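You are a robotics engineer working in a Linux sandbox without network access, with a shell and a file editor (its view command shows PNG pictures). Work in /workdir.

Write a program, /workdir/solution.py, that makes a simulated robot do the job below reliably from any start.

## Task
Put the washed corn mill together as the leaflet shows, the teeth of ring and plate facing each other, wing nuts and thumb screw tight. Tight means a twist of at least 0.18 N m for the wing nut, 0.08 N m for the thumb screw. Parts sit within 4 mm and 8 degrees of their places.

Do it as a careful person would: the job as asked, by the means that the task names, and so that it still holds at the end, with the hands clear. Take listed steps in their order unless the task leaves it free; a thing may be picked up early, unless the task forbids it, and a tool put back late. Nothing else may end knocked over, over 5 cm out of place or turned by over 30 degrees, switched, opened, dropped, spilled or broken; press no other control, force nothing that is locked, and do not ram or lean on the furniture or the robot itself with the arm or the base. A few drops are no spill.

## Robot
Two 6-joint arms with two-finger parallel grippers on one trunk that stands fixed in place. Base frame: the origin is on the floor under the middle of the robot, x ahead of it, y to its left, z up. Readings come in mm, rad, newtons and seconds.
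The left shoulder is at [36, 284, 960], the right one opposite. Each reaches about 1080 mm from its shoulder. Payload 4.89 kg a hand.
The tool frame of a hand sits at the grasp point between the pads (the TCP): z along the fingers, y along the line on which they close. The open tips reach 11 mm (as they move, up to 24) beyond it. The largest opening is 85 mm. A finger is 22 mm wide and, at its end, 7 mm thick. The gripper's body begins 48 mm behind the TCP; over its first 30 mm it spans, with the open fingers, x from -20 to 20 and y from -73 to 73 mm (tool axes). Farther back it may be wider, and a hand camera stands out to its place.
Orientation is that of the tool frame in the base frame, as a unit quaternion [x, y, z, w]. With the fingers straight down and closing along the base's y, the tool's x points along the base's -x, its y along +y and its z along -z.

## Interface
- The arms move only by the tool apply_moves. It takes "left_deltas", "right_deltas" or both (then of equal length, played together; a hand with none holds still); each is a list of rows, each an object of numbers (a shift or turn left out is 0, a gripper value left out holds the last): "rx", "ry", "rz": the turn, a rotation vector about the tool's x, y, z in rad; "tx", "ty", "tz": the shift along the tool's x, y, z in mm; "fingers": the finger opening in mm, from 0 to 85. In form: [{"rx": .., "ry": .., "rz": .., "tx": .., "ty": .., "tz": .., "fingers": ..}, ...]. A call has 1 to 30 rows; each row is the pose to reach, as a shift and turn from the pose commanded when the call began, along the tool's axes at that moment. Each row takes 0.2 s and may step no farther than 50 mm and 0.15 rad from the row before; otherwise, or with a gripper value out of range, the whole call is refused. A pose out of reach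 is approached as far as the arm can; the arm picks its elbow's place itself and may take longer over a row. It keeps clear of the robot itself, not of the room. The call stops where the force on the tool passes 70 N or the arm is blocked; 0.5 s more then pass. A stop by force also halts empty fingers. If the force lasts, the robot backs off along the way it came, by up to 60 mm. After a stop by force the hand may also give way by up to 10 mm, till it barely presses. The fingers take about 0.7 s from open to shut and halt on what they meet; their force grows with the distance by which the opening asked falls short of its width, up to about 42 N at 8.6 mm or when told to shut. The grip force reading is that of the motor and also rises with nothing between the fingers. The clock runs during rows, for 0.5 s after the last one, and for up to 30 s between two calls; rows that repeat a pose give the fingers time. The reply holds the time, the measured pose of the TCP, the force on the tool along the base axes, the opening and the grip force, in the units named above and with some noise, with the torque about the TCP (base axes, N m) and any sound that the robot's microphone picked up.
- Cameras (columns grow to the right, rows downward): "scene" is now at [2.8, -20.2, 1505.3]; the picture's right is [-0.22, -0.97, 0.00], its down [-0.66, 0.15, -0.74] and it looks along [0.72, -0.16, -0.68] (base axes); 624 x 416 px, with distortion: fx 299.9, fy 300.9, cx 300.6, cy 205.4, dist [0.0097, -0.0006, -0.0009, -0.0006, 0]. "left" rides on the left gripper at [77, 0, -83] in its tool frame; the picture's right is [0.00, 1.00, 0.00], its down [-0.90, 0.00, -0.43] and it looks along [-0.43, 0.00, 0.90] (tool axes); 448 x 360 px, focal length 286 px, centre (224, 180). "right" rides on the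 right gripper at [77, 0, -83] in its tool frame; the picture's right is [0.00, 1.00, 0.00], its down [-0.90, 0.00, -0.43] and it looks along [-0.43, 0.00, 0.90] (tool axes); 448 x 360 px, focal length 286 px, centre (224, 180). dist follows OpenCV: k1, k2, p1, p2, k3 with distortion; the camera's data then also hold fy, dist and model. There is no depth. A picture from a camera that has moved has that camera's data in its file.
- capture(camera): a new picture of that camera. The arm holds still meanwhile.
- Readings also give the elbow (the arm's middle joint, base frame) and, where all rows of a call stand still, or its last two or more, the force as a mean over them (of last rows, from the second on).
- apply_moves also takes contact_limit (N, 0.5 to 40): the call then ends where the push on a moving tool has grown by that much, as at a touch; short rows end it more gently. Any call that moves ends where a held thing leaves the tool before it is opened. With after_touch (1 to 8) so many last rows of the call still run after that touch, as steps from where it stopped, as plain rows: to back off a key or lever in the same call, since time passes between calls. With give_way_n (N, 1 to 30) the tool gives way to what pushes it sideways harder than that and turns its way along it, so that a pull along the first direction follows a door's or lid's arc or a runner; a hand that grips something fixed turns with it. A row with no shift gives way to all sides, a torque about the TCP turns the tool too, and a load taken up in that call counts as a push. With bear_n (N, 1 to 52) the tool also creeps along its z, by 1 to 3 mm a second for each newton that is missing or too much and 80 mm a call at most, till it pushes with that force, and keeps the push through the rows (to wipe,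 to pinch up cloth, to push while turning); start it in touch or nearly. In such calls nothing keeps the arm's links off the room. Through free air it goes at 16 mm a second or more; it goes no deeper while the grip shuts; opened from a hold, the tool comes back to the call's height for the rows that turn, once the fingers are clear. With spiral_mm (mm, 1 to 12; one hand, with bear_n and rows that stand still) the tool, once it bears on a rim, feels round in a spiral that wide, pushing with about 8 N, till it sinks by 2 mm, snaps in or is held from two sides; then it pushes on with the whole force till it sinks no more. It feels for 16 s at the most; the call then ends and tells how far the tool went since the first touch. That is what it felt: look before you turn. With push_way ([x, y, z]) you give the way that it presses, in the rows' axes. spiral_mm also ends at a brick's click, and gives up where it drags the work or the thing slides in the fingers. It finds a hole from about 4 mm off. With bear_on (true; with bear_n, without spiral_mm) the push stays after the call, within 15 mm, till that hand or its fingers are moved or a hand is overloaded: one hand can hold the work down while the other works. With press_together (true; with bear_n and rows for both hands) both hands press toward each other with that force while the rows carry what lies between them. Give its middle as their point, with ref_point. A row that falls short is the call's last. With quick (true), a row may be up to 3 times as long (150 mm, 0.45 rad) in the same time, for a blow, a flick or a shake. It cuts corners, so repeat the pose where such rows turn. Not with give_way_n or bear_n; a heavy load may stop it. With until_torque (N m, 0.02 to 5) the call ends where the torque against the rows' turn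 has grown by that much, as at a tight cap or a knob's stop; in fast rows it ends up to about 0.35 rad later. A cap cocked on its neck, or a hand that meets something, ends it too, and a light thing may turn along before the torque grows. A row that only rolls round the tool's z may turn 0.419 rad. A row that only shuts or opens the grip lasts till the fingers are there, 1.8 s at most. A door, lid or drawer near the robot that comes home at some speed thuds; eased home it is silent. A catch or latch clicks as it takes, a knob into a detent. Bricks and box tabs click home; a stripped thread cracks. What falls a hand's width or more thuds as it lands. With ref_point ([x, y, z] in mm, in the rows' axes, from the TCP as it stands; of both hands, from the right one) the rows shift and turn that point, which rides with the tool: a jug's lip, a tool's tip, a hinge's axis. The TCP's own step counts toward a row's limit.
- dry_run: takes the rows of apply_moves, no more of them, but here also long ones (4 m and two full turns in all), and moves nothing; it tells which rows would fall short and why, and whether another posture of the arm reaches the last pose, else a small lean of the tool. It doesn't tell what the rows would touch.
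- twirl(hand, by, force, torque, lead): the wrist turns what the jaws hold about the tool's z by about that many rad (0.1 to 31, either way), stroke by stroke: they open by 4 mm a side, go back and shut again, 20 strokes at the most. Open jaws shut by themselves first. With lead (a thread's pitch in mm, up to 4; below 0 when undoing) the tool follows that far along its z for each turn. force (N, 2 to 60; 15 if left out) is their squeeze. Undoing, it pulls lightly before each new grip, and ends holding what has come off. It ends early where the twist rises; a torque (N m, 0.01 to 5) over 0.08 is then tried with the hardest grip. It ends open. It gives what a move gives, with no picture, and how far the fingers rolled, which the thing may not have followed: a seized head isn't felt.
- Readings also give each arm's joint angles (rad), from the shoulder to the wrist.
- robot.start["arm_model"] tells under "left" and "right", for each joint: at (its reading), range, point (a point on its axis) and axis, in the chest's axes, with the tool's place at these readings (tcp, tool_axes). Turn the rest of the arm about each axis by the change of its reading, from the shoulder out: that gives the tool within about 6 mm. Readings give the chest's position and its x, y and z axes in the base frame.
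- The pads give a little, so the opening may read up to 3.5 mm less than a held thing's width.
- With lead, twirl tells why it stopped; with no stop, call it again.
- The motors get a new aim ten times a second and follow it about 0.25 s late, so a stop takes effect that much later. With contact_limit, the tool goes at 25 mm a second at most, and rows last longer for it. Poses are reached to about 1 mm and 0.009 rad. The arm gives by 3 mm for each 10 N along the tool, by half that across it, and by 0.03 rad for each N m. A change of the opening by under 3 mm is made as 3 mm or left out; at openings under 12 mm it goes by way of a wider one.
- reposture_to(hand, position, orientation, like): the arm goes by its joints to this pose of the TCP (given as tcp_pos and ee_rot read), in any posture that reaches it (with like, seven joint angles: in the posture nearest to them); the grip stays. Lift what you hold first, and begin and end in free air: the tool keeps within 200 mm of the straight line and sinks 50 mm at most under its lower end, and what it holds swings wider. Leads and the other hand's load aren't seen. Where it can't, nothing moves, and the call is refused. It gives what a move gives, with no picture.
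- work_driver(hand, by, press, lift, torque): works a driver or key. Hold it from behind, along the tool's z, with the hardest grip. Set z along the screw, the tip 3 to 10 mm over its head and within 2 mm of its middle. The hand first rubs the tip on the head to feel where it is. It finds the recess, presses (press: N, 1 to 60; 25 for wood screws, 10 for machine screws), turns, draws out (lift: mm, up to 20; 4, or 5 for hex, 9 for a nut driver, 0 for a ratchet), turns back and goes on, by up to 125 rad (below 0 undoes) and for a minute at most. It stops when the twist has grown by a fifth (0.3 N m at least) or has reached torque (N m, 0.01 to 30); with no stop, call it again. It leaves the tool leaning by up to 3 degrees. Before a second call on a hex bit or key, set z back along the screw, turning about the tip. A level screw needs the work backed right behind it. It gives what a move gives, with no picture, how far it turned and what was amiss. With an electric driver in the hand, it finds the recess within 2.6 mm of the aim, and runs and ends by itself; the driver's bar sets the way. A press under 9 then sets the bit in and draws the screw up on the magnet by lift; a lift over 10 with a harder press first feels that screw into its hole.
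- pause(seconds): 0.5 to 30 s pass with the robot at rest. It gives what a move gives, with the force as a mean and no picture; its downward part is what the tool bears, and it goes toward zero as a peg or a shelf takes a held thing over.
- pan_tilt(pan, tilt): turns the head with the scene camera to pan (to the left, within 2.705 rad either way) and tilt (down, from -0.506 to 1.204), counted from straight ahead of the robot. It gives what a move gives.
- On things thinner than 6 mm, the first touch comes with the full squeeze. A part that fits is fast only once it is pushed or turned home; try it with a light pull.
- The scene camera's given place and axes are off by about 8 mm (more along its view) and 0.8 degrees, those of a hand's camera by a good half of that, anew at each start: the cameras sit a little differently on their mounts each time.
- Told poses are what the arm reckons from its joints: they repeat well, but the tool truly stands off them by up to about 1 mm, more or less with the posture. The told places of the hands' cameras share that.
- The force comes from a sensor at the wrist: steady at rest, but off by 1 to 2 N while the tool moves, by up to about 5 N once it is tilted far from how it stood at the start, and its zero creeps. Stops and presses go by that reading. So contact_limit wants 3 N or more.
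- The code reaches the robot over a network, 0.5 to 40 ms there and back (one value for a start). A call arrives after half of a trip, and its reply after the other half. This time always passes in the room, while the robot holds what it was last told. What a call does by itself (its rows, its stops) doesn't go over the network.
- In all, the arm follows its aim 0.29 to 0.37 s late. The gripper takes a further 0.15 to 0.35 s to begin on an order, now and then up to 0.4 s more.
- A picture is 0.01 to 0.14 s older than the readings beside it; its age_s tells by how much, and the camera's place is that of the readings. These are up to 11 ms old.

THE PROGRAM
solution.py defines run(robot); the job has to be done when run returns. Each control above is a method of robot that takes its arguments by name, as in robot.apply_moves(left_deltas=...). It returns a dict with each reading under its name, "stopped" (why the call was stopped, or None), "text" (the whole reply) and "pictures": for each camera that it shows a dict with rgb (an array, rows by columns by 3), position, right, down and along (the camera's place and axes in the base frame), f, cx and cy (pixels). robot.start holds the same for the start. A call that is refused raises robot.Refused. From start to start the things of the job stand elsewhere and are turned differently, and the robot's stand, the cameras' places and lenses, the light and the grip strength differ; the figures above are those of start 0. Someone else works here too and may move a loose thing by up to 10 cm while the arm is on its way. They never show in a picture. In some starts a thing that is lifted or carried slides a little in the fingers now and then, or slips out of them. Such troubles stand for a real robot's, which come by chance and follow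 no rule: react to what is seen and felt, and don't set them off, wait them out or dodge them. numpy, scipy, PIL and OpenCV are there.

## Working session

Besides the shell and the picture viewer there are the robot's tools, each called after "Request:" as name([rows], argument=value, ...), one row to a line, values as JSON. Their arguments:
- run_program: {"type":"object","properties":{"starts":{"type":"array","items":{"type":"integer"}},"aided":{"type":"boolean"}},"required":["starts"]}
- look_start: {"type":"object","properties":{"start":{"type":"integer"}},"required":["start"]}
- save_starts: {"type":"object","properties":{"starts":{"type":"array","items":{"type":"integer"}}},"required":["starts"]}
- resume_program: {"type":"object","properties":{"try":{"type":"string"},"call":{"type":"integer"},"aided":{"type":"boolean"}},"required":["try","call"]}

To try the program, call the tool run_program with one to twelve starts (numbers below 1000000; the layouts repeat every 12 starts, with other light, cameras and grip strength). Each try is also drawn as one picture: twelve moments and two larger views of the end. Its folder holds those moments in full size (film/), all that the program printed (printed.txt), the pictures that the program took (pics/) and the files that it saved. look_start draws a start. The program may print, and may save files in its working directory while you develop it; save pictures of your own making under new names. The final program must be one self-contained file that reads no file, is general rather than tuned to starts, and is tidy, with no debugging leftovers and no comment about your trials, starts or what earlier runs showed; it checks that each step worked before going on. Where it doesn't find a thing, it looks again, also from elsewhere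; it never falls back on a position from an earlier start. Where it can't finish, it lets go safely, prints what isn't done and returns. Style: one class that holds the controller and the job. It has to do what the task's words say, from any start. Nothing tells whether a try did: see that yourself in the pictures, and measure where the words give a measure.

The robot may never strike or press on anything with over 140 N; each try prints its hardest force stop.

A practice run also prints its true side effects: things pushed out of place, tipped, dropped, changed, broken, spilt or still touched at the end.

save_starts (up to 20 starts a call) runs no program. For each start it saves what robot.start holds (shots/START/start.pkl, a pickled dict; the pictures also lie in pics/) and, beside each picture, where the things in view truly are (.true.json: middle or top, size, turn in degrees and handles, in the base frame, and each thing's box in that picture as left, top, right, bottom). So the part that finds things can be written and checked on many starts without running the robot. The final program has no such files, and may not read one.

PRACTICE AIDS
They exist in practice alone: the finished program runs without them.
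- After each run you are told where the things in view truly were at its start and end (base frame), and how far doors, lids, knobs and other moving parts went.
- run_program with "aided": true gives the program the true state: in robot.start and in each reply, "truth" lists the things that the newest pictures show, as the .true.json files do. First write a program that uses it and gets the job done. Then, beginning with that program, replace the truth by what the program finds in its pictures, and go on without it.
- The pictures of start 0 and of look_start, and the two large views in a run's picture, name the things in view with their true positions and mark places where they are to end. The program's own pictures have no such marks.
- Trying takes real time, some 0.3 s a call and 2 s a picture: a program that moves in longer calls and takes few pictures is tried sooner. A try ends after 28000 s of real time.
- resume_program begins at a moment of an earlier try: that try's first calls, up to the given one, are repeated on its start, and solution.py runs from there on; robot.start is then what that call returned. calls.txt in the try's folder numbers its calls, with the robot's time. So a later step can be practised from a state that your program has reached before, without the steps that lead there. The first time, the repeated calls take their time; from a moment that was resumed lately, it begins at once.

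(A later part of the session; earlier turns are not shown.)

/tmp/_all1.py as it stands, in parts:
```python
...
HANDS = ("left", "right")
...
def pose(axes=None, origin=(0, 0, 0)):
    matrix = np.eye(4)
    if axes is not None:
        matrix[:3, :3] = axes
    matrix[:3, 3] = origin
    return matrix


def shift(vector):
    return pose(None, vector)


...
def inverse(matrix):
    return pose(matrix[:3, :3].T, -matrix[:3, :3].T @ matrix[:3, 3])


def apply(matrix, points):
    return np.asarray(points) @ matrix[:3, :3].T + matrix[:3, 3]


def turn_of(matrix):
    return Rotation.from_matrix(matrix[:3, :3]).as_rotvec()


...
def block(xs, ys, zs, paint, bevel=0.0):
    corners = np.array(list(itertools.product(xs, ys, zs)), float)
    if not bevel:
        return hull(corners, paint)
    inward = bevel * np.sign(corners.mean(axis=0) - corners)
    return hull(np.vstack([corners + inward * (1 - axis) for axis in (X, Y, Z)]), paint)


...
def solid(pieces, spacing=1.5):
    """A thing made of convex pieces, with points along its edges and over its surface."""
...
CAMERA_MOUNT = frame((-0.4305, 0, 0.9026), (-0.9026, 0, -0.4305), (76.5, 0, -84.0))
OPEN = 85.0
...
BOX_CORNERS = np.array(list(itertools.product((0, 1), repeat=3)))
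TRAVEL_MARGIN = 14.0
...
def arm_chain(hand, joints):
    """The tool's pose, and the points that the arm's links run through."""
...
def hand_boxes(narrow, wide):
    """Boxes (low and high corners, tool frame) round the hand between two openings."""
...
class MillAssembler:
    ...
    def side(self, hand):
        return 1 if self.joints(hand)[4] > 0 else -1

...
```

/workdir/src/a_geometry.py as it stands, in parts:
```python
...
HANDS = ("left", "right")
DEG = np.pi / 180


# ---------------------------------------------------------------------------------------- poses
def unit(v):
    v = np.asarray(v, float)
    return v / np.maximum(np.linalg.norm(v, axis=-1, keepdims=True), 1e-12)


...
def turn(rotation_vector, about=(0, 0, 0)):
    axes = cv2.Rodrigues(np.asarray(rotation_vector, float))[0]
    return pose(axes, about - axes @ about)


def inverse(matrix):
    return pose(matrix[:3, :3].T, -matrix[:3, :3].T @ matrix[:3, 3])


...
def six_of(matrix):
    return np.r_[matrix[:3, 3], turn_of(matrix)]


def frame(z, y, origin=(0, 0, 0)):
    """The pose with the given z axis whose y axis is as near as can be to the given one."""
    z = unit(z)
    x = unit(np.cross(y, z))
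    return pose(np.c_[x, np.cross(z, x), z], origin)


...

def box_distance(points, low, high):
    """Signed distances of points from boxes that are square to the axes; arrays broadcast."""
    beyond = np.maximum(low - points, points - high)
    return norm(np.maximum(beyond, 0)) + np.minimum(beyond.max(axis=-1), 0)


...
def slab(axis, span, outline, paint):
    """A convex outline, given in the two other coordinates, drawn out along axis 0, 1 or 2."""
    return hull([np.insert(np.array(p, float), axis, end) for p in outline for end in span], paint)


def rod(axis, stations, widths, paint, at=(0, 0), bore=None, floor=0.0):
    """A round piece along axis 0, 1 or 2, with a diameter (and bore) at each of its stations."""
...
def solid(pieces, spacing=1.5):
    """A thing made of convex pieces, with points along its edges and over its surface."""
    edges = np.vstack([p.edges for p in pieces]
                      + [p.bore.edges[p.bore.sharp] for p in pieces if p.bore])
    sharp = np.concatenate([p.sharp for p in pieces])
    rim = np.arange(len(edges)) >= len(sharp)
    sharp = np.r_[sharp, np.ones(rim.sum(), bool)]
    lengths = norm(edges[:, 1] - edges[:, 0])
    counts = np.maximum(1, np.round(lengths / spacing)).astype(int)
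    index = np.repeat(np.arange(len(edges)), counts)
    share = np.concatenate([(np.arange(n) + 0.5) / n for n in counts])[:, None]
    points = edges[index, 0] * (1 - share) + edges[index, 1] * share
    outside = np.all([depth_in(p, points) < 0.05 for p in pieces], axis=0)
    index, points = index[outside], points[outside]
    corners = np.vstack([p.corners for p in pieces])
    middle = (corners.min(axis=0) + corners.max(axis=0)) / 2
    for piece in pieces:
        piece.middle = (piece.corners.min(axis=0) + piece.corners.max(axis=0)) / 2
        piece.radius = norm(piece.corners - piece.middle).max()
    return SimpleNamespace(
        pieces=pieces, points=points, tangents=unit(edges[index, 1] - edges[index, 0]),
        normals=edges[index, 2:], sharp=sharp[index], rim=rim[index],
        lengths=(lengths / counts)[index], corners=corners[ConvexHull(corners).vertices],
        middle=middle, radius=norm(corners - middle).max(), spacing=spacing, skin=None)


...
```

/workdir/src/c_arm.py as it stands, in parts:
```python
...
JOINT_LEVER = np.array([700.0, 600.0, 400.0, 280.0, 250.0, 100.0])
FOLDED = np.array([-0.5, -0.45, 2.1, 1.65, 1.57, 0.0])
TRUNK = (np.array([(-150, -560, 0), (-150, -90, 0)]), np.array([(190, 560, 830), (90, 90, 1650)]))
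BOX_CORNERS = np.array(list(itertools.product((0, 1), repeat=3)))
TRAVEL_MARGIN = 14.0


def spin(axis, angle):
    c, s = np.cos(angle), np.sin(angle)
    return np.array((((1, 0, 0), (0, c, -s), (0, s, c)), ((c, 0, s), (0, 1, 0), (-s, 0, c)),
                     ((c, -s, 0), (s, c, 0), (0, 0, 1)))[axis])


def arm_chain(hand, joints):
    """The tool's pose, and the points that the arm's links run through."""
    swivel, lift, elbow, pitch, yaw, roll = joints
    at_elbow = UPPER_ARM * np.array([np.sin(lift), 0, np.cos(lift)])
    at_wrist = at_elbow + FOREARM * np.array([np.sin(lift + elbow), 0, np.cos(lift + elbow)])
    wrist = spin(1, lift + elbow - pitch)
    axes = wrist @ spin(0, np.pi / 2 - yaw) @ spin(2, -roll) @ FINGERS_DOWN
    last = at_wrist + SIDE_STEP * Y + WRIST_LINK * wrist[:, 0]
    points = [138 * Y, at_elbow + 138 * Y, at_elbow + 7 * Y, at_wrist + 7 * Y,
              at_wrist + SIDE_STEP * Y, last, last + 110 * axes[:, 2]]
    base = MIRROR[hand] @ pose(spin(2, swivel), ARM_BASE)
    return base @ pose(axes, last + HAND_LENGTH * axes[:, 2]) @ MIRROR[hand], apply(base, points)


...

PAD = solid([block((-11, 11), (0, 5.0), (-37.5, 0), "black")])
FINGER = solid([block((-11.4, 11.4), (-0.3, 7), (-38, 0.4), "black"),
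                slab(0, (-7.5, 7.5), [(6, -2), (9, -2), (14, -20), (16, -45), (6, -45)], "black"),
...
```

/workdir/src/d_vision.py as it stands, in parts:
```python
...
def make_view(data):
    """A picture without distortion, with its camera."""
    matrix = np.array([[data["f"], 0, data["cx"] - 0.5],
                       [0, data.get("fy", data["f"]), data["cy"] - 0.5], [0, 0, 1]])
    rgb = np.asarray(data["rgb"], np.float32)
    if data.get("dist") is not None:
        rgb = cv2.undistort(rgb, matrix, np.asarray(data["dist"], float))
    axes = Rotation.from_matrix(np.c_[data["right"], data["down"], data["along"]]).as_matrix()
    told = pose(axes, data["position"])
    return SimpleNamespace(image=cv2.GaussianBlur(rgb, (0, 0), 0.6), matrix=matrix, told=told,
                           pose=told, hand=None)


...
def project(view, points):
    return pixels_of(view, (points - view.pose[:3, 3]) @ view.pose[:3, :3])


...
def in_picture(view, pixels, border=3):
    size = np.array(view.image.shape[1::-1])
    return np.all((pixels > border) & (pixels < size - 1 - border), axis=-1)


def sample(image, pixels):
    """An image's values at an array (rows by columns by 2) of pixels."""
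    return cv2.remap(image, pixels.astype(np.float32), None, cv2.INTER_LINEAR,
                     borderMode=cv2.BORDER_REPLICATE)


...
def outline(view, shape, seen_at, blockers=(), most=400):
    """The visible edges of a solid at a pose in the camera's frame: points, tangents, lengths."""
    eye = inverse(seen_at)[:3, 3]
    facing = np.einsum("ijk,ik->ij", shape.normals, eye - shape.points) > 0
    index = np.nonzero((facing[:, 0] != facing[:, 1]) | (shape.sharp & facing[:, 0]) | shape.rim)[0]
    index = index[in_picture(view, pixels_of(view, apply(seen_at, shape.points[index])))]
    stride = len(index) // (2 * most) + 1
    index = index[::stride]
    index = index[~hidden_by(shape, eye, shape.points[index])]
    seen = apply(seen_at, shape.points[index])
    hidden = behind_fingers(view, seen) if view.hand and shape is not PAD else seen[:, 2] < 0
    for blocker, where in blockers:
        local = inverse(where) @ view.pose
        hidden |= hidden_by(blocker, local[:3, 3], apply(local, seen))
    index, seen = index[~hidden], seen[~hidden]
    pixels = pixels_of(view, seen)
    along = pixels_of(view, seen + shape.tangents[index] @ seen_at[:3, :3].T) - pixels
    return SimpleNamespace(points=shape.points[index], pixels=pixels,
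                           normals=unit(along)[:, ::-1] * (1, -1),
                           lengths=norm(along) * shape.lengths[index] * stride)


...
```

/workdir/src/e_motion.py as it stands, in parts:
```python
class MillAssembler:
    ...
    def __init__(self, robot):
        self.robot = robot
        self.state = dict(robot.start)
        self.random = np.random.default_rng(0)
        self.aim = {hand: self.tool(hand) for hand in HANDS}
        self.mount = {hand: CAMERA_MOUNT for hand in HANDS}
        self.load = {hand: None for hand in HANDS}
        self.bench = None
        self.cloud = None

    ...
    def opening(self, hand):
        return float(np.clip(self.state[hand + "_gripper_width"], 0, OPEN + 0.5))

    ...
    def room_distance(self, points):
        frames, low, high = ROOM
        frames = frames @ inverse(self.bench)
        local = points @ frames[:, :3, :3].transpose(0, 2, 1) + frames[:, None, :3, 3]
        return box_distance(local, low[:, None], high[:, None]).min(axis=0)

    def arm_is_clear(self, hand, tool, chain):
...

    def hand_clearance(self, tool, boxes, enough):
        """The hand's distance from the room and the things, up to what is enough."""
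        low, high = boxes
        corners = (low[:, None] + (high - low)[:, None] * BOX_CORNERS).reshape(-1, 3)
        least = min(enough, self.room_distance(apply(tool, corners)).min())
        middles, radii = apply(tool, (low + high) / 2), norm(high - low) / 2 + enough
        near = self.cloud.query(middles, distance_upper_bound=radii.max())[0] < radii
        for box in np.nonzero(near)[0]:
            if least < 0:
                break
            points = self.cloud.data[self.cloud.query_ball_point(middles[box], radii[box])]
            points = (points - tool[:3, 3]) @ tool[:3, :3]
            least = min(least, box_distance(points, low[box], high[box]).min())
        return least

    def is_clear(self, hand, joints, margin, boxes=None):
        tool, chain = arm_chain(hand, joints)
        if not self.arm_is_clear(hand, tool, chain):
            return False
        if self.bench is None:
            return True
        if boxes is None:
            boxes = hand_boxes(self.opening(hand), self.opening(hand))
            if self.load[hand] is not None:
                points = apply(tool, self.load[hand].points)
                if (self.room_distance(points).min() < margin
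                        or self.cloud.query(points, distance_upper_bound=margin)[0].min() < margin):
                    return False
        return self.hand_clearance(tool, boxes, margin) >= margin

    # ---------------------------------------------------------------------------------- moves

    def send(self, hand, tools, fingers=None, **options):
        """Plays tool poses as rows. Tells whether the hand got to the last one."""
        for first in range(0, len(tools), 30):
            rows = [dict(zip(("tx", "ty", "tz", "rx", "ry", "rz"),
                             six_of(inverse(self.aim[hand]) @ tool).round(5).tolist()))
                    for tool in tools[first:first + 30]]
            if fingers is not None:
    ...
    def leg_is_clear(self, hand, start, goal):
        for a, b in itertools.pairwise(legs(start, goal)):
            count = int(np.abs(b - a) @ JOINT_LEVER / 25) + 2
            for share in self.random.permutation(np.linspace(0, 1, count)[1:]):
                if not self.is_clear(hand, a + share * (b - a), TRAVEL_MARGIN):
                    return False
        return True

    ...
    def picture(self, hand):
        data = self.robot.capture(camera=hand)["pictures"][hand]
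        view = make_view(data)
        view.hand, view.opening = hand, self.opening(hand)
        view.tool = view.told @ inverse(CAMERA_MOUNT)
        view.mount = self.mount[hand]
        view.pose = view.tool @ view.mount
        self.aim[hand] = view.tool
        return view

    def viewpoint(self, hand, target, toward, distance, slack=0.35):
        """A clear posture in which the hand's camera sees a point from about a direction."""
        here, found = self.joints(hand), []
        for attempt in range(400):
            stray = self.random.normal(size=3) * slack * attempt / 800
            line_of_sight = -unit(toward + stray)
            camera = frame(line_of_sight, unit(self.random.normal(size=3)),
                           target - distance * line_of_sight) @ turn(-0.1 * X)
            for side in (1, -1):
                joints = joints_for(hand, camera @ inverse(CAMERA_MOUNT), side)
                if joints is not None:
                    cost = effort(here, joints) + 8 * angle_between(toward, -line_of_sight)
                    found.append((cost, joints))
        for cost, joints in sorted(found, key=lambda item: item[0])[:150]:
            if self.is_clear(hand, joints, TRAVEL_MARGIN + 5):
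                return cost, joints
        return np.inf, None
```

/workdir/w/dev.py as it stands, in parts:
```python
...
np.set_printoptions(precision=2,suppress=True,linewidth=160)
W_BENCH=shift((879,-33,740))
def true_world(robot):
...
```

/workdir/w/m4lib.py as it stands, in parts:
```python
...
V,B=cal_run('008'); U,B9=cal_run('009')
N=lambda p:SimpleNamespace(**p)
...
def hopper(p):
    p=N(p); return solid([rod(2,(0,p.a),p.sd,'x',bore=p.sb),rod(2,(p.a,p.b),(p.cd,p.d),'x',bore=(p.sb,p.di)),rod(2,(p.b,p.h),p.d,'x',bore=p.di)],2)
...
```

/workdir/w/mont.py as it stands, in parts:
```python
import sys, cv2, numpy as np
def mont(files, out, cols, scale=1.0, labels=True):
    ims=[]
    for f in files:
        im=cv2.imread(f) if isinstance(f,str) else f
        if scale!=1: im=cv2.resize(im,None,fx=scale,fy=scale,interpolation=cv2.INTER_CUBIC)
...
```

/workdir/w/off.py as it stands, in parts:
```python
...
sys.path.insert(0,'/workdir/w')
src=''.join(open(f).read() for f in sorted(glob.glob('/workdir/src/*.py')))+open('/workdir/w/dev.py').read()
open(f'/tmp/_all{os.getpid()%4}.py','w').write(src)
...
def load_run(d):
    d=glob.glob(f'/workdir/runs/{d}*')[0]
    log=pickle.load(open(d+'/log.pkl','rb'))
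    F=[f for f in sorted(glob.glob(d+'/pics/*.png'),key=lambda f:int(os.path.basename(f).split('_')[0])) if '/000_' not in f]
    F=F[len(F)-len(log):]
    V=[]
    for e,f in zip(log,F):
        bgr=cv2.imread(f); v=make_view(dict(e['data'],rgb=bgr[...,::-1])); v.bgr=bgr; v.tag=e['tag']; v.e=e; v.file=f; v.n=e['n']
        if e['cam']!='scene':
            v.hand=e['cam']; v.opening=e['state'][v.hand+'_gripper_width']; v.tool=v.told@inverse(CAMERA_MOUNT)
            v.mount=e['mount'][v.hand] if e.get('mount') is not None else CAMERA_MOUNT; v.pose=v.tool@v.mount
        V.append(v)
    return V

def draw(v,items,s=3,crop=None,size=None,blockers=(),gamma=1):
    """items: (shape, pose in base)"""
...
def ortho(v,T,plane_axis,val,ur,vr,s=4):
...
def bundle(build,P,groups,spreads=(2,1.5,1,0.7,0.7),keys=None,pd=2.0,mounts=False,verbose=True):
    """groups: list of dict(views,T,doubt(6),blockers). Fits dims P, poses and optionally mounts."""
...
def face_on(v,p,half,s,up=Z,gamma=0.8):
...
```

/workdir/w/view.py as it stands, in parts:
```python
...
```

View /workdir/w/a.png

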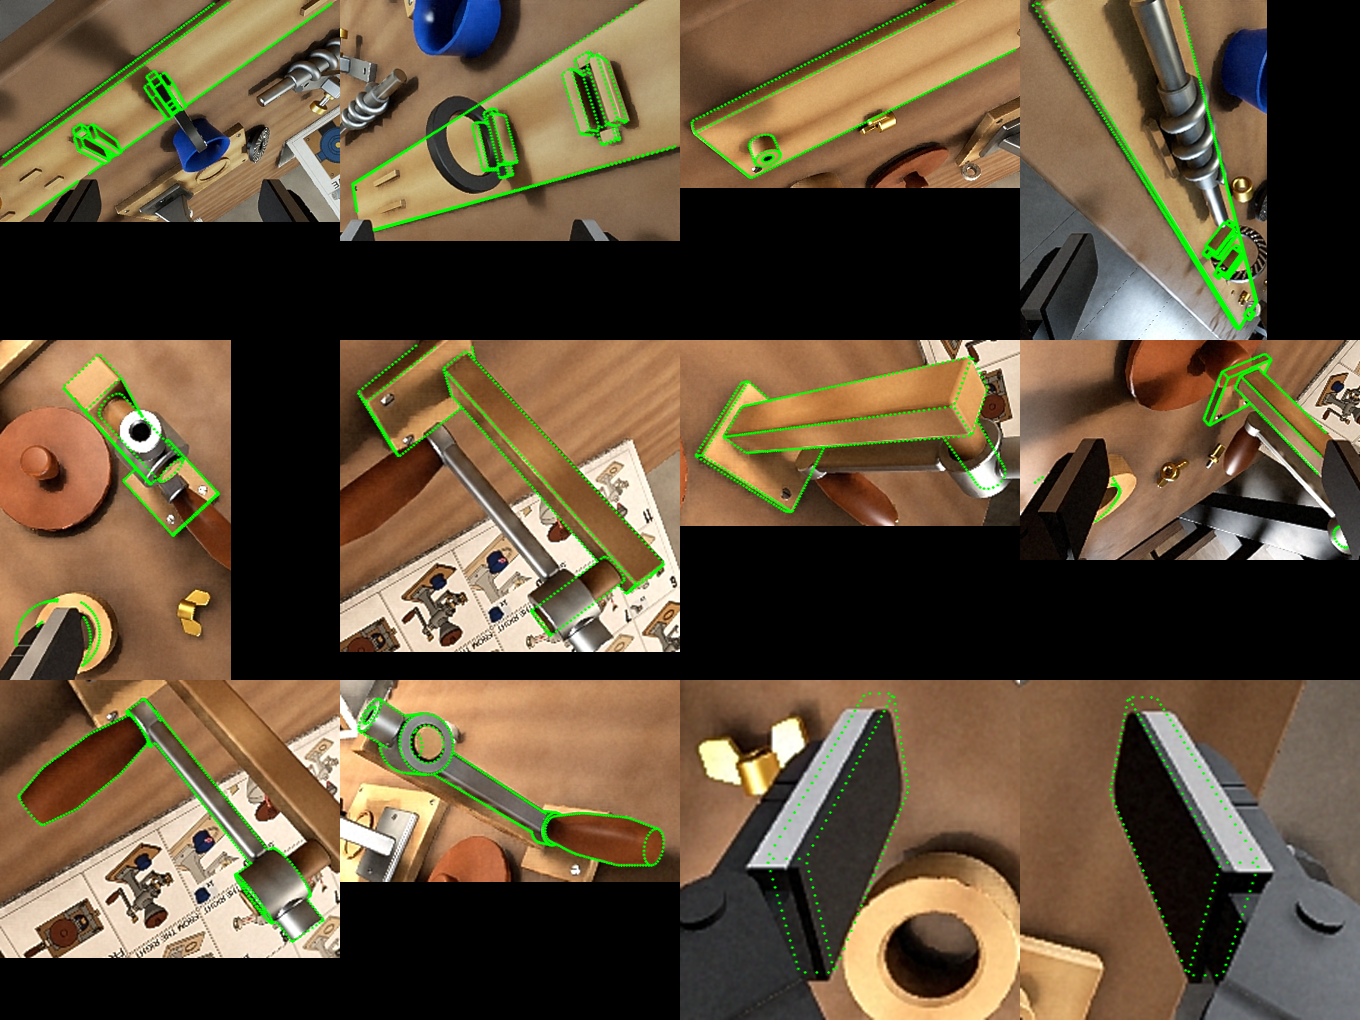

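```bash
cd /workdir && cat > w/m5.py <<'EOF'
exec(open('/workdir/w/m4lib.py').read())
ims=[]
behind_fingers=lambda v,s:np.zeros(len(s),bool)
def pads(p):
    p=N(p); return solid([block((-p.w,p.w),sorted((s*p.a,s*p.b)),(11-p.l,11),'x') for s in(1,-1)],1)
for R in (V,U):
  for h in HANDS:
    vs=[v for v in R if v.hand==h][-14:]
    import copy; ws=[]
    for v in vs: w=copy.copy(v); w.pose=v.mount; ws.append(w)
    P=dict(w=11,a=43.7,b=50,l=37.5)
    g=dict(views=ws,T=pose(),doubt=[3,3,3,1e-5,1e-5,1e-5]); bundle(pads,P,[g],spreads=(4,3,2,1),keys=['w'],pd=.01,verbose=False); P=bundle(pads,P,[g],spreads=(1,.7,.7),pd=.5); print(h,g['T'][:3,3],[v.opening for v in vs[:4]])
    v=ws[0]; ims+=[draw(v,[(pads(P),g['T'])],crop=c,size=(340,340)) for c in ((40,220,180,360),(280,220,420,360))]
    v=vs[0]; s=v.e['state']; print('   told tcp in cam-derived tool',apply(inverse(v.tool),s[h+'_tcp_pos']), turn_of(inverse(v.tool)@pose(Rotation.from_quat(s[h+'_ee_rot']).as_matrix()))*57)
ims+=[ortho(v,shift((880,-30.5,740.3)),2,20,(-140,-60),(-350,-270),4) for v in (V[41],V[42],V[49],U[19])]
mont(ims,'w/a.png',4)
EOF
time python w/m5.py
```

```text
score 0.686 w=11.2, a=43.4(±0.3), b=50.0(±0.3), l=37.8(±0.2)
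left [-1.03  0.45  0.38] [85.3, 85.3, 85.3, 85.3]
   told tcp in cam-derived tool [-0.06  0.7   0.19] [ 0.01 -0.04 -0.04]
score 0.681 w=11.1, a=43.4(±0.3), b=50.1(±0.3), l=37.8(±0.2)
right [-1.31 -0.29 -0.04] [85.3, 85.3, 85.3, 85.3]
   told tcp in cam-derived tool [ 0.15 -0.13 -0.7 ] [-0.06  0.01 -0.03]
score 0.733 w=11.1, a=43.4(±0.3), b=50.1(±0.3), l=37.7(±0.2)
left [-0.94  0.38  0.51] [85.3, 85.3, 85.3, 85.3]
   told tcp in cam-derived tool [-0.52  0.37  0.38] [0.08 0.16 0.02]
score 0.725 w=11.1, a=43.4(±0.3), b=50.1(±0.3), l=37.7(±0.2)
right [-0.52 -0.22 -0.5 ] [85.3, 85.3, 85.3, 85.3]
   told tcp in cam-derived tool [-0.08 -0.67 -0.51] [ 0.04 -0.02  0.09]
real	0m1.938s
user	0m2.836s
sys	0m0.160s
```

View /workdir/w/a.png

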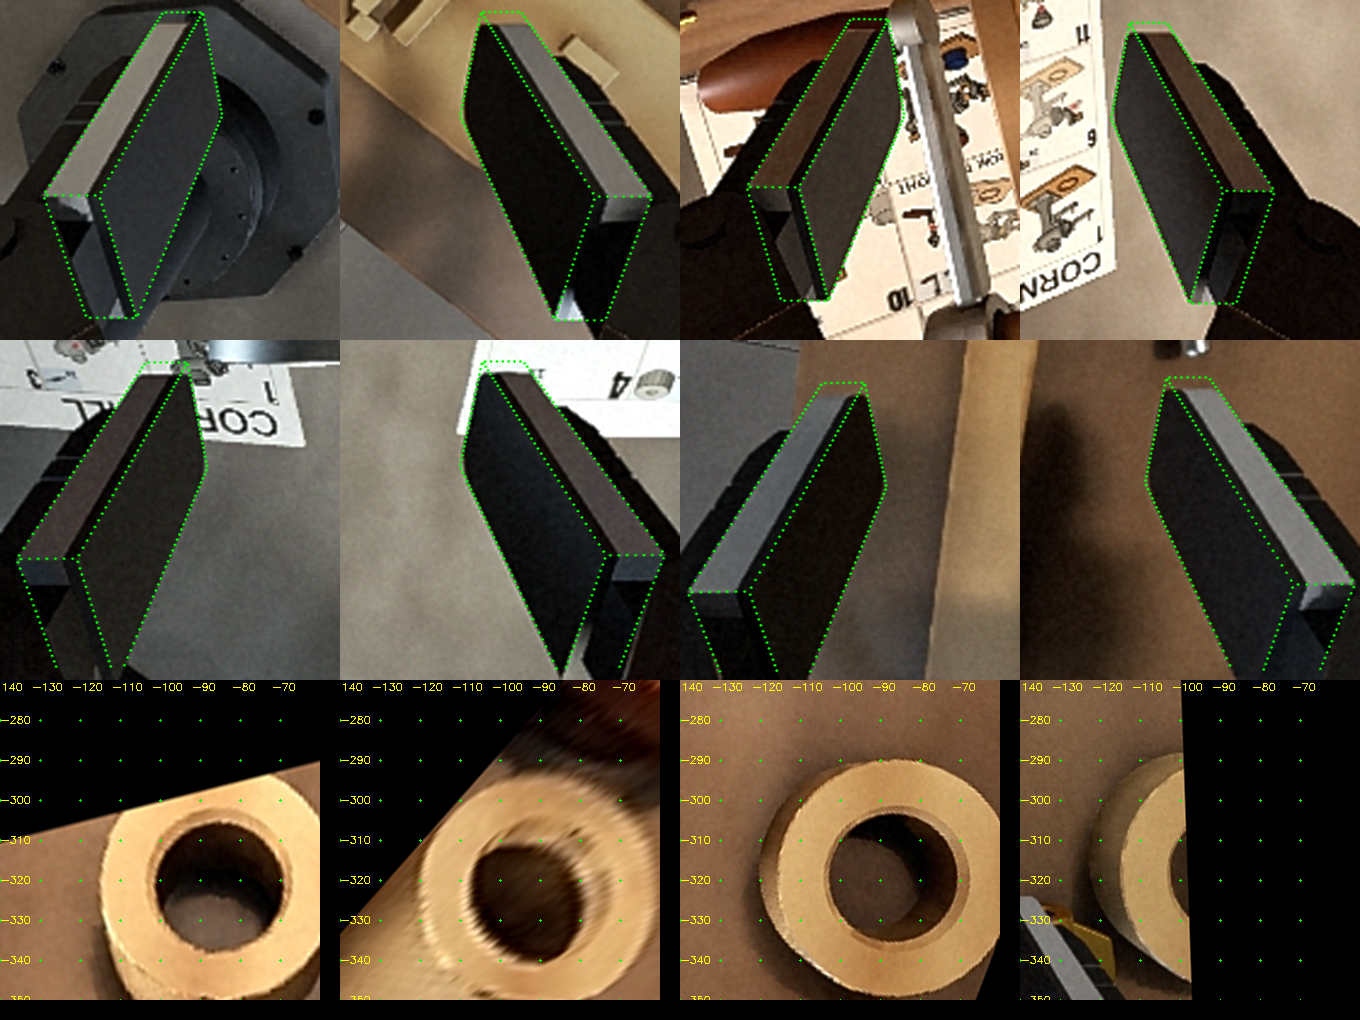

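```bash
cd /workdir && cat > src/b_models.py <<'EOF'


# ------------------------------------------------------------------------- the mill and its parts

TABLE_TOP = 740.0
AXIS = 149.8  # the height of the barrel's axis
STUD_X, STUD_Y, STUD_FOOT, STUD_TOP = 52.2, 58.6, AXIS - 24.4, AXIS - 3.3
THROAT_Y, THROAT_TOP = -45.1, AXIS + 41.4
RACK_X, RACK_TOP, BOARD_TOP = -205.1, 7.6, 10.3
WORK_AREA = np.array([(-290, -540), (170, 390)])
FLOORS = (((RACK_X - 32.7, RACK_X + 32.7), (-348.3, 270.9), (0, RACK_TOP)),  # rack
          ((-64.9, 64.9), (-119.7, 85.7), (0, BOARD_TOP)),                   # mill's board
          ((20.2, 69), (-314.6, -255.2), (0, 7.6)))                          # foot of crank stand


def room_boxes():
    """What stands round the mill's end of the table, as (pose, low, high) in the bench frame."""
    level = pose()
    stairs = shift((0, -369, 577)) @ turn(0.574 * X)
    near_leaflet = shift((140, 395, 0)) @ turn(0.42 * Y)
    far_leaflet = shift((237, -287, 0)) @ turn(-0.34 * Z) @ turn(0.42 * Y)
    boxes = [(level, (-295, -548, -740), (520, 915, 0)),          # table
             (level, (-360, 950, -740), (600, 1500, 1200)),       # side wall
             (level, (-250, 535, 0), (40, 900, 175)),             # pump
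             (level, (-215, 363, 0), (5, 540, 26)),               # tray and impeller
             (near_leaflet, (0, -218, -20), (12, 218, 305)),
             (far_leaflet, (0, -222, -20), (12, 222, 305)),
             (stairs, (-101, -1500, -3), (600, 1500, 400)),       # stringers
             (stairs, (-250, -1500, 105), (600, 1500, 1200))]     # treads and railing
    boxes += [(level, *np.transpose(spans)) for spans in FLOORS]
    return (np.array([inverse(b[0]) for b in boxes]), np.array([b[1] for b in boxes], float),
            np.array([b[2] for b in boxes], float))


def mill_body():
    on_axis = (0, AXIS)
    column = [((-89.6, 20), (-38.4, 20)), ((-73.7, 48.5), (-48.4, 48.5)),
              ((-70.1, 100), (-44.4, 100)), ((-76.3, 128.2), (-28.5, 128.2))]
    pieces = [rod(1, (-84, 7.1), 37, "steel", on_axis, bore=33),
              rod(1, (-90.5, -5.9), 45.8, "steel", on_axis, bore=35, floor=7),
              rod(1, (-5.9, 0), 61.7, "steel", on_axis, bore=35),
              rod(1, (-105.1, -90), 27.6, "steel", on_axis, bore=14.7),
              rod(2, (AXIS + 12, THROAT_TOP), 42, "steel", (0, THROAT_Y), bore=31),
              block((-37.9, 37.9), (-98.1, -30.8), (9, 20), "steel", 1),
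              block(*FLOORS[1], "pine"), rod(2, (BOARD_TOP, 14.3), 60, "pine", (0, 21), bore=51)]
    pieces += [slab(0, (-9, 9), low + high, "steel") for low, high in itertools.pairwise(column)]
    for s in (1, -1):
        pieces += [block((s * 44.1, s * 60.4), (-10, 70), (AXIS - 33.7, STUD_FOOT), "steel", 1),
                   block((s * 22, s * 60.4), (-13.4, -0.7), (AXIS - 33.7, AXIS - 6.5), "steel", 1),
                   rod(2, (STUD_FOOT, STUD_TOP), 5.4, "steel", (s * STUD_X, STUD_Y))]
    return solid(pieces, 2)


def stands():
    """The drying rack with its slots and cradles, and the stands for crank and hopper."""
    pieces = [block(*FLOORS[0], "pine"), block(*FLOORS[2], "pine"),
              rod(2, (RACK_TOP, 19), 15.4, "pine", (RACK_X, -325.6), bore=7),
              block((34.5, 54.7), (-273.5, -258.5), (7, 147), "pine"),
              rod(1, (-312.3, -273), 13.7, "pine", (44.6, 135.4)),
              rod(2, (0, 20), 58, "pine", (-86, -319.5), bore=32)]
    pieces += [block((RACK_X - 16, RACK_X + 16), (y - 2.4, y + 2.4), (RACK_TOP, 21), "pine")
               for y in (28.3, 14.9, -37.2, -49.5)]
    chocks = (((15, 22.7), (18, 25), 13), ((15, 22.7), (-47, -40), 13), ((12, 18), (152, 203), 12),
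              ((8, 14), (-105, -89), 11), ((9, 15), (-157, -145), 11))
    pieces += [block(RACK_X + s * np.array(xs), ys, (RACK_TOP, top), "pine")
               for xs, ys, top in chocks for s in (1, -1)]
    return solid(pieces, 2.5)


def grip(at, across, width, play=4.0, cost=0.0):
    """A place to hold a part by; its middle may lie up to `play` beside that of the pads."""
    return SimpleNamespace(at=np.array(at, float), across=across, width=width, play=play, cost=cost)


def kind(name, pieces, rests, grips, round_=False, twins=(), spacing=1.5, teeth=None):
    """A kind of part. Rests are the directions in it that can point up while it lies still,
    twins the turns that leave it looking the same, teeth the z of a toothed face and its side."""
    return SimpleNamespace(name=name, shape=solid(pieces, spacing), paint=pieces[0].paint,
                           rests=unit(rests), grips=grips, round=round_, teeth=teeth,
                           twins=[pose()] + [turn(np.pi * axis) for axis in twins])


def part_kinds():
    wing = [(6, 2.3), (17, 9.5), (17, 19), (15.5, 20.6), (8.4, 20.6), (6, 13)]
    yield kind("auger", [rod(2, (-97, -95.5, 95.5, 97), (11, 14, 14, 11), "steel"),
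                         rod(2, (-30.5, 56.5), 19, "steel"), rod(2, (-28, 54), 31, None)],
               [X], [grip((0, 0, 74), X, 14, 0)], round_=True, spacing=2)
    yield kind("ring", [rod(2, (0, 6.6), 58, "iron", bore=39.6)], [X, Z, -Z],
               [grip((0, 0, 3.3), X, 58, 9.5)], round_=True, teeth=(6.6, 1))
    yield kind("plate", [rod(2, (0, 6.6), 58, "iron", bore=16.4),
                         rod(2, (6.6, 18.5), 24, "iron", bore=16.4)],
               [Z, -Z, (0.47, 0, -0.88), X, (1, 0, 0.3), (1, 0, -0.3)],
               [grip((0, 0, 3.3), X, 58, 8), grip((0, 0, 13), X, 24, 8)], round_=True, teeth=(0, -1))
    yield kind("collar", [rod(2, (-7.8, 7.8), 21.8, "brass", bore=15)], [X, Z],
               [grip((0, 0, 0), X, 21.8, 7)], round_=True, twins=[X], spacing=1)
    yield kind("yoke", [block((-64.2, 64.2), (-10.8, 10.8), (0, 8.8), "steel"),
                        block((-10.7, 10.7), (-8.7, 8.7), (6, 36.7), "steel", 1.3),
                        rod(1, (-12.3, 30.8), 7.2, "steel", (0, 24)),
                        rod(1, (8.7, 14.1), 15.7, "brass", (0, 24)),
                        rod(1, (30.8, 40), 21.3, "brass", (0, 24))]
               + [rod(2, (8, 8.81), 7.3, "iron", (s * STUD_X, 0)) for s in (1, -1)],
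               [Z, (0, 1, 0.1), (0, -0.4, 0.9), (0, -0.6, -0.8), (0.46, 0, -0.89), (-0.46, 0, -0.89)],
               [grip((0, 0, 25), X, 21.4), grip((0, 35.4, 24), X, 21.3, cost=2)]
               + [grip((s * 27, 0, 6), Y, 21.6, cost=3) for s in (1, -1)])
    yield kind("wing nut", [rod(2, (0, 11.7), 15, "brass", bore=6.4)]
               + [slab(1, (-1.8, 1.8), [(s * x, z) for x, z in wing], "brass") for s in (1, -1)],
               [Y, Z, -Z, (0, 0.87, -0.5), (0.34, 0.93, 0.1), (-0.34, 0.93, 0.1)],
               [grip((0, 0, 14.3), X, 34, 7)], twins=[Z], spacing=1)
    yield kind("spacer", [rod(2, (-6.1, 6.1), 27.2, "nylon", bore=16.5)], [X, Z],
               [grip((0, 0, 0), X, 27.2, 8)], round_=True, twins=[X], spacing=1)
    yield kind("crank", [rod(1, (-70.5, -52.3, -24.6, -3.7), (18.2, 25.4, 23.8, 15.8), "red",
                             (0, -100)),
                         rod(1, (-9.7, 9.7), 26, "steel", bore=16),
                         rod(2, (9, 23.9), 15.8, "steel", bore=8.3),
                         block((-6.4, 6.4), (-1, 7), (-100, -10), "steel", 1),
                         rod(1, (-3.7, 6.5), 20, "steel", (0, -100))],
               [Z, (1, 0, -0.03), (-1, 0, -0.03), (0, -1, -0.03)],
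               [grip((0, 0, 0), spin(1, roll * DEG) @ X, 26) for roll in (0, 20, -20)])
    yield kind("thumb screw", [block((-11.7, 11.7), (-2.4, 2.4), (3.6, 19), "brass", 0.8),
                               rod(2, (0, 3.2), 12.4, "brass"), rod(2, (-9.4, 0), 5.3, "steel")],
               [(0, 0.97, -0.23), (0, 0.94, 0.34), (0.35, 0.92, -0.15), (-0.35, 0.92, -0.15), Z],
               [grip((0, 0, 11.3), X, 23.6, 7)], twins=[Z], spacing=1)
    yield kind("hopper", [rod(2, (15, 61.4), (40, 97.8), "steel", bore=(23.8, 92)),
                          rod(2, (0, 15), 30, "steel", bore=23.8),
                          rod(2, (61.4, 76), 97.8, "steel", bore=92)],
               [Z, -Z, (0.87, 0, 0.48)], [grip((46.8, 0, 69), X, 4.2)], round_=True, spacing=2)
    yield kind("lid", [rod(2, (7.7, 12.5), 99.8, "red"), rod(2, (0, 7.7), 88, "red"),
                       rod(2, (12.5, 20), 17.8, "red"),
                       rod(2, (20, 23, 33.6, 35.6), (17.8, 23.6, 23.6, 18.6), "red")],
               [Z, -Z, (0.5, 0, -0.87)], [grip((0, 0, 28.3), X, 23.6)], round_=True, spacing=2)
    yield kind("cup", [rod(2, (0, 35.2), (46.7, 60.4), "blue", bore=(42.8, 57), floor=3)],
               [Z, -Z, (0.98, 0, 0.19)], [grip((0, 0, 33), X, 60)], round_=True)


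ROOM = room_boxes()
MILL, STANDS = mill_body(), stands()
KINDS = {part.name: part for part in part_kinds()}
EOF
python - <<'EOF'
import re
s=open('/workdir/src/a_geometry.py').read()
s=s.replace('''    """A thing made of convex pieces, with points along its edges and over its surface."""
    edges = np.vstack([p.edges for p in pieces]
                      + [p.bore.edges[p.bore.sharp] for p in pieces if p.bore])
    sharp = np.concatenate([p.sharp for p in pieces])''','''    """A thing made of convex pieces, with points along its edges. A piece without paint only
    takes up room."""
    edges = np.vstack([p.edges for p in pieces if p.paint]
                      + [p.bore.edges[p.bore.sharp] for p in pieces if p.bore])
    sharp = np.concatenate([p.sharp for p in pieces if p.paint])''')
open('/workdir/src/a_geometry.py','w').write(s)
s=open('/workdir/src/c_arm.py').read()
s=s.replace('PAD = solid([block((-11, 11), (0, 5.0), (-37.5, 0), "black")])\n','')
s=s.replace('FOLDED = np.array([-0.5, -0.45, 2.1, 1.65, 1.57, 0.0])','FOLDED = np.array([-0.5, -0.45, 2.1, 1.65, 1.57, 0.0])\nASIDE = np.array([-1.0, -0.5, 2.1, 1.6, 1.57, 0.0])  # out of the head camera\'s sight')
open('/workdir/src/c_arm.py','w').write(s)
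s=open('/workdir/src/d_vision.py').read()
s=s.replace('if view.hand and shape is not PAD else','if view.hand else')
s+='''

def grid_of(*ranges):
    return np.stack(np.meshgrid(*ranges, indexing="ij"), axis=-1)


def find_bench(view, cell=6.0):
    """Matches the pattern of the pale boards on the table. Gives its likeness and the bench."""
    floor = grid_of(np.arange(0, 1700, cell), np.arange(-1400, 1400, cell), [TABLE_TOP + 8])[:, :, 0]
    pixels = project(view, floor)
    red, green, blue = np.log(sample(view.image, pixels) + 8).transpose(2, 0, 1)
    pine = np.minimum(red - blue, 0.45) + 0.7 * green + 1.5 * np.minimum(green - blue, green - red)
    pine = np.clip(pine - cv2.GaussianBlur(pine, (0, 0), 40 / cell), -0.15, 0.15)
    pine *= in_picture(view, pixels) & (red - blue > 0.2)
    steps = np.arange(-70, 71) * cell
    around, best = grid_of(steps, steps), (-1, None)
    low, high = np.transpose(FLOORS, (2, 0, 1))[:, :, :2]
    for yaw in np.arange(-80, 81, 2) * DEG:
        local = around @ spin(2, yaw)[:2, :2]
        beyond = box_distance(local[:, :, None], low, high).min(axis=2)
        pattern = (np.abs(beyond) < 24) * -np.sign(beyond).astype(np.float32)
        likeness = cv2.matchTemplate(pine, pattern, cv2.TM_CCORR) / np.abs(pattern).sum() / 0.15
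        row, column = np.unravel_index(likeness.argmax(), likeness.shape)
        if likeness.max() > best[0]:
            best = likeness.max(), pose(spin(2, yaw), floor[row + 70, column + 70] - 8 * Z)
    return best
'''
open('/workdir/src/d_vision.py','w').write(s)
s=open('/workdir/w/dev.py').read().replace('(879,-33,740)','(880,-30.5,740.3)')
open('/workdir/w/dev.py','w').write(s)
EOF
cat > w/b1.py <<'EOF'
t0=__import__('time').time()
exec(open('/workdir/w/off.py').read()); print('load',time.time()-t0)
for s in list(range(24))+[100004,999999]:
    st=pickle.load(open(f'shots/{s}/start.pkl','rb')); v=make_view(st['pictures']['scene']); t=time.time()
    sc,B=find_bench(v); print(s,'%.2f'%sc,six_of(B)[[0,1,5]]*[1,1,57.3],st['head pan, tilt'],'%.1fs'%(time.time()-t))
EOF
python w/b1.py
```

```text
Traceback (most recent call last):
  File "/workdir/w/b1.py", line 2, in <module>
    exec(open('/workdir/w/off.py').read()); print('load',time.time()-t0)
    ~~~~^^^^^^^^^^^^^^^^^^^^^^^^^^^^^^^^^^
  File "<string>", line 5, in <module>
  File "/tmp/_all1.py", line 375, in <module>
    KINDS = {part.name: part for part in part_kinds()}
                                         ~~~~~~~~~~^^
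  File "/tmp/_all1.py", line 356, in part_kinds
    [grip((0, 0, 0), spin(1, roll * DEG) @ X, 26) for roll in (0, 20, -20)])
                     ^^^^
NameError: name 'spin' is not defined. Did you mean: 'skin'?
```

```bash
cd /workdir && cat > w/ed.py <<'EOF'
def sub(f,a,b,count=1):
    f=f if '/' in f else __import__('glob').glob(f'/workdir/src/{f}*')[0]
    s=open(f).read(); assert a in s,('not found',a[:60]); assert count!=1 or s.count(a)==1,('ambiguous',a[:60])
    open(f,'w').write(s.replace(a,b))
def cut(f,a,b,new=''):
    """replace from the start of a up to the start of b"""
    f=f if '/' in f else __import__('glob').glob(f'/workdir/src/{f}*')[0]
    s=open(f).read(); i=s.index(a); j=s.index(b,i+1) if b else len(s)
    open(f,'w').write(s[:i]+new+s[j:]); return s[i:j]
EOF
python - <<'EOF'
exec(open('/workdir/w/ed.py').read())
t=cut('c','def spin(','def arm_chain')
sub('a','def inverse(',t+'def inverse(')
EOF
python w/b1.py
```

```text
load 0.38744568824768066
0 0.43 [870. -32.   0.] [-0.223, 0.744] 0.4s
1 0.36 [870. 172.   0.] [0.122, 0.744] 0.4s
2 0.45 [ 870. -218.    0.] [-0.389, 0.738] 0.4s
3 0.42 [ 894. -152.   -2.] [-0.258, 0.763] 0.4s
4 0.36 [684. 580.  44.] [0.485, 0.796] 0.4s
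5 0.36 [876. -20.   0.] [-0.094, 0.731] 0.4s
6 0.44 [888. -44.   0.] [-0.014, 0.735] 0.4s
7 0.40 [888. -26.   0.] [-0.166, 0.714] 0.4s
8 0.49 [882. -20.   0.] [-0.049, 0.586] 0.4s
9 0.36 [ 858. -128.    0.] [-0.342, 0.747] 0.4s
10 0.52 [ 888. -122.   -2.] [-0.154, 0.735] 0.4s
11 0.47 [ 864. -134.    0.] [-0.199, 0.709] 0.4s
12 0.45 [882. -20.   0.] [-0.133, 0.716] 0.4s
13 0.39 [882. 178.   0.] [0.11, 0.728] 0.4s
14 0.35 [ 900. -230.    0.] [-0.379, 0.735] 0.4s
15 0.46 [ 870. -128.    0.] [-0.197, 0.749] 0.4s
16 0.43 [660. 574.  44.] [0.49, 0.775] 0.4s
17 0.39 [870. -38.   0.] [-0.063, 0.754] 0.4s
18 0.49 [894. -32.   0.] [-0.094, 0.724] 0.4s
19 0.34 [822. 148.   0.] [-0.122, 0.724] 0.4s
20 0.44 [876. -44.   0.] [-0.103, 0.728] 0.4s
21 0.37 [ 876. -128.    0.] [-0.276, 0.717] 0.4s
22 0.50 [ 882. -134.    0.] [-0.162, 0.602] 0.4s
23 0.46 [ 864. -122.   -2.] [-0.321, 0.737] 0.4s
100004 0.44 [870. -56.   0.] [-0.18, 0.737] 0.4s
999999 0.38 [ 882. -140.    0.] [-0.089, 0.586] 0.4s
```

```bash
cd /workdir && python - <<'EOF'
exec(open('/workdir/w/ed.py').read())
sub('c','TRAVEL_MARGIN = 14.0','TRAVEL_MARGIN = 14.0\nTRAVEL_HEIGHT = TABLE_TOP + 90  # above every loose part, wherever it may have been put')
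cut('e','    def is_clear(','    # ---------------------------------------------------------------------------------- moves','''    def may_travel(self, hand, joints, opening, load=None, margin=TRAVEL_MARGIN):
        """Whether a posture lies in free air. The load is given as points in the tool frame."""
        tool, chain = arm_chain(hand, joints)
        if not self.arm_is_clear(hand, tool, chain):
            return False
        if self.bench is None:
            return True
        boxes = hand_boxes(opening, opening)
        if apply(tool, corners_of(*boxes))[:, 2].min() < TRAVEL_HEIGHT + margin - TRAVEL_MARGIN:
            return False
        if load is not None:
            points = apply(tool, load)
            if (points[:, 2].min() < TRAVEL_HEIGHT + margin - TRAVEL_MARGIN
                    or self.points_clearance(points, margin) < margin):
                return False
        return self.hand_clearance(tool, boxes, margin) >= margin

''')
sub('e','''        corners = (low[:, None] + (high - low)[:, None] * BOX_CORNERS).reshape(-1, 3)
        least = min(enough, self.room_distance(apply(tool, corners)).min())''','''        least = min(enough, self.room_distance(apply(tool, corners_of(low, high))).min())''')
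sub('e','    def hand_clearance(','''    def points_clearance(self, points, enough):
        return min(enough, self.room_distance(points).min(),
                   self.cloud.query(points, distance_upper_bound=enough)[0].min())

    def hand_clearance(''')
sub('c','BOX_CORNERS = np.array(list(itertools.product((0, 1), repeat=3)))\n','')
sub('a','DEG = np.pi / 180\n','DEG = np.pi / 180\nBOX_CORNERS = np.array(list(itertools.product((0, 1), repeat=3)))\n')
sub('a','def box_distance(','''def corners_of(low, high):
    return (low[:, None] + (high - low)[:, None] * BOX_CORNERS).reshape(-1, 3)


def box_distance(''')
sub('e','if not self.is_clear(hand, a + share * (b - a), TRAVEL_MARGIN):','if not self.may_travel(hand, a + share * (b - a), self.opening(hand), self.load[hand]):')
sub('e','if self.is_clear(hand, joints, TRAVEL_MARGIN + 5):','if self.may_travel(hand, joints, OPEN, margin=TRAVEL_MARGIN + 5):')
sub('e','''        self.mount = {hand: CAMERA_MOUNT for hand in HANDS}
''','''        self.told_mount = {hand: inverse(self.tool(hand))
                           @ make_view(robot.start["pictures"][hand]).pose for hand in HANDS}
        self.mount = dict(self.told_mount)
        self.hands = []
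        self.things = []
''')
sub('e','view.tool = view.told @ inverse(CAMERA_MOUNT)','view.tool = view.pose @ inverse(self.told_mount[hand])')
sub('e','        self.aim[hand] = view.tool\n','')
sub('d','''    told = pose(axes, data["position"])
    return SimpleNamespace(image=cv2.GaussianBlur(rgb, (0, 0), 0.6), matrix=matrix, told=told,
                           pose=told, hand=None)''','''    return SimpleNamespace(image=cv2.GaussianBlur(rgb, (0, 0), 0.6), matrix=matrix,
                           pose=pose(axes, data["position"]), hand=None)''')
sub('/workdir/w/off.py',"v.tool=v.told@inverse(CAMERA_MOUNT)","v.tool=v.pose@inverse(TM[v.hand])")
sub('/workdir/w/off.py',"v.mount=e['mount'][v.hand] if e.get('mount') is not None else CAMERA_MOUNT;","v.mount=MM[v.hand]; v.bench=cal.get('bench');")
sub('/workdir/w/off.py',"    V=[]\n","    V=[]; cal=pickle.load(open(d+'/cal.pkl','rb')) if os.path.exists(d+'/cal.pkl') else {}\n    TM=cal.get('told',{h:CAMERA_MOUNT for h in HANDS}); MM=cal.get('mount',TM)\n")
EOF
grep -n "aim" src/e_motion.py; sed -n 1,12p runs/009_start8/calls.txt | cut -c1-250; cat runs/009_start8/printed.txt | head -20
```

```text
10:        self.aim = {hand: self.tool(hand) for hand in HANDS}
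107:                             six_of(inverse(self.aim[hand]) @ tool).round(5).tolist()))
113:                self.aim[hand] = self.tool(hand)
115:            self.aim[hand] = tools[first + len(rows) - 1]
120:        return self.send(hand, line(self.aim[hand], goal, step) + [goal] * rest, **options)
123:        self.send(hand, [self.aim[hand]], fingers=opening)
1 2.0 s apply_moves
2 5.3 s apply_moves
3 5.4 s capture
4 9.3 s apply_moves
5 9.3 s capture
6 12.5 s apply_moves
7 12.5 s capture
8 19.2 s apply_moves
9 20.7 s apply_moves
10 20.7 s capture
11 27.5 s apply_moves
12 29.3 s apply_moves
```

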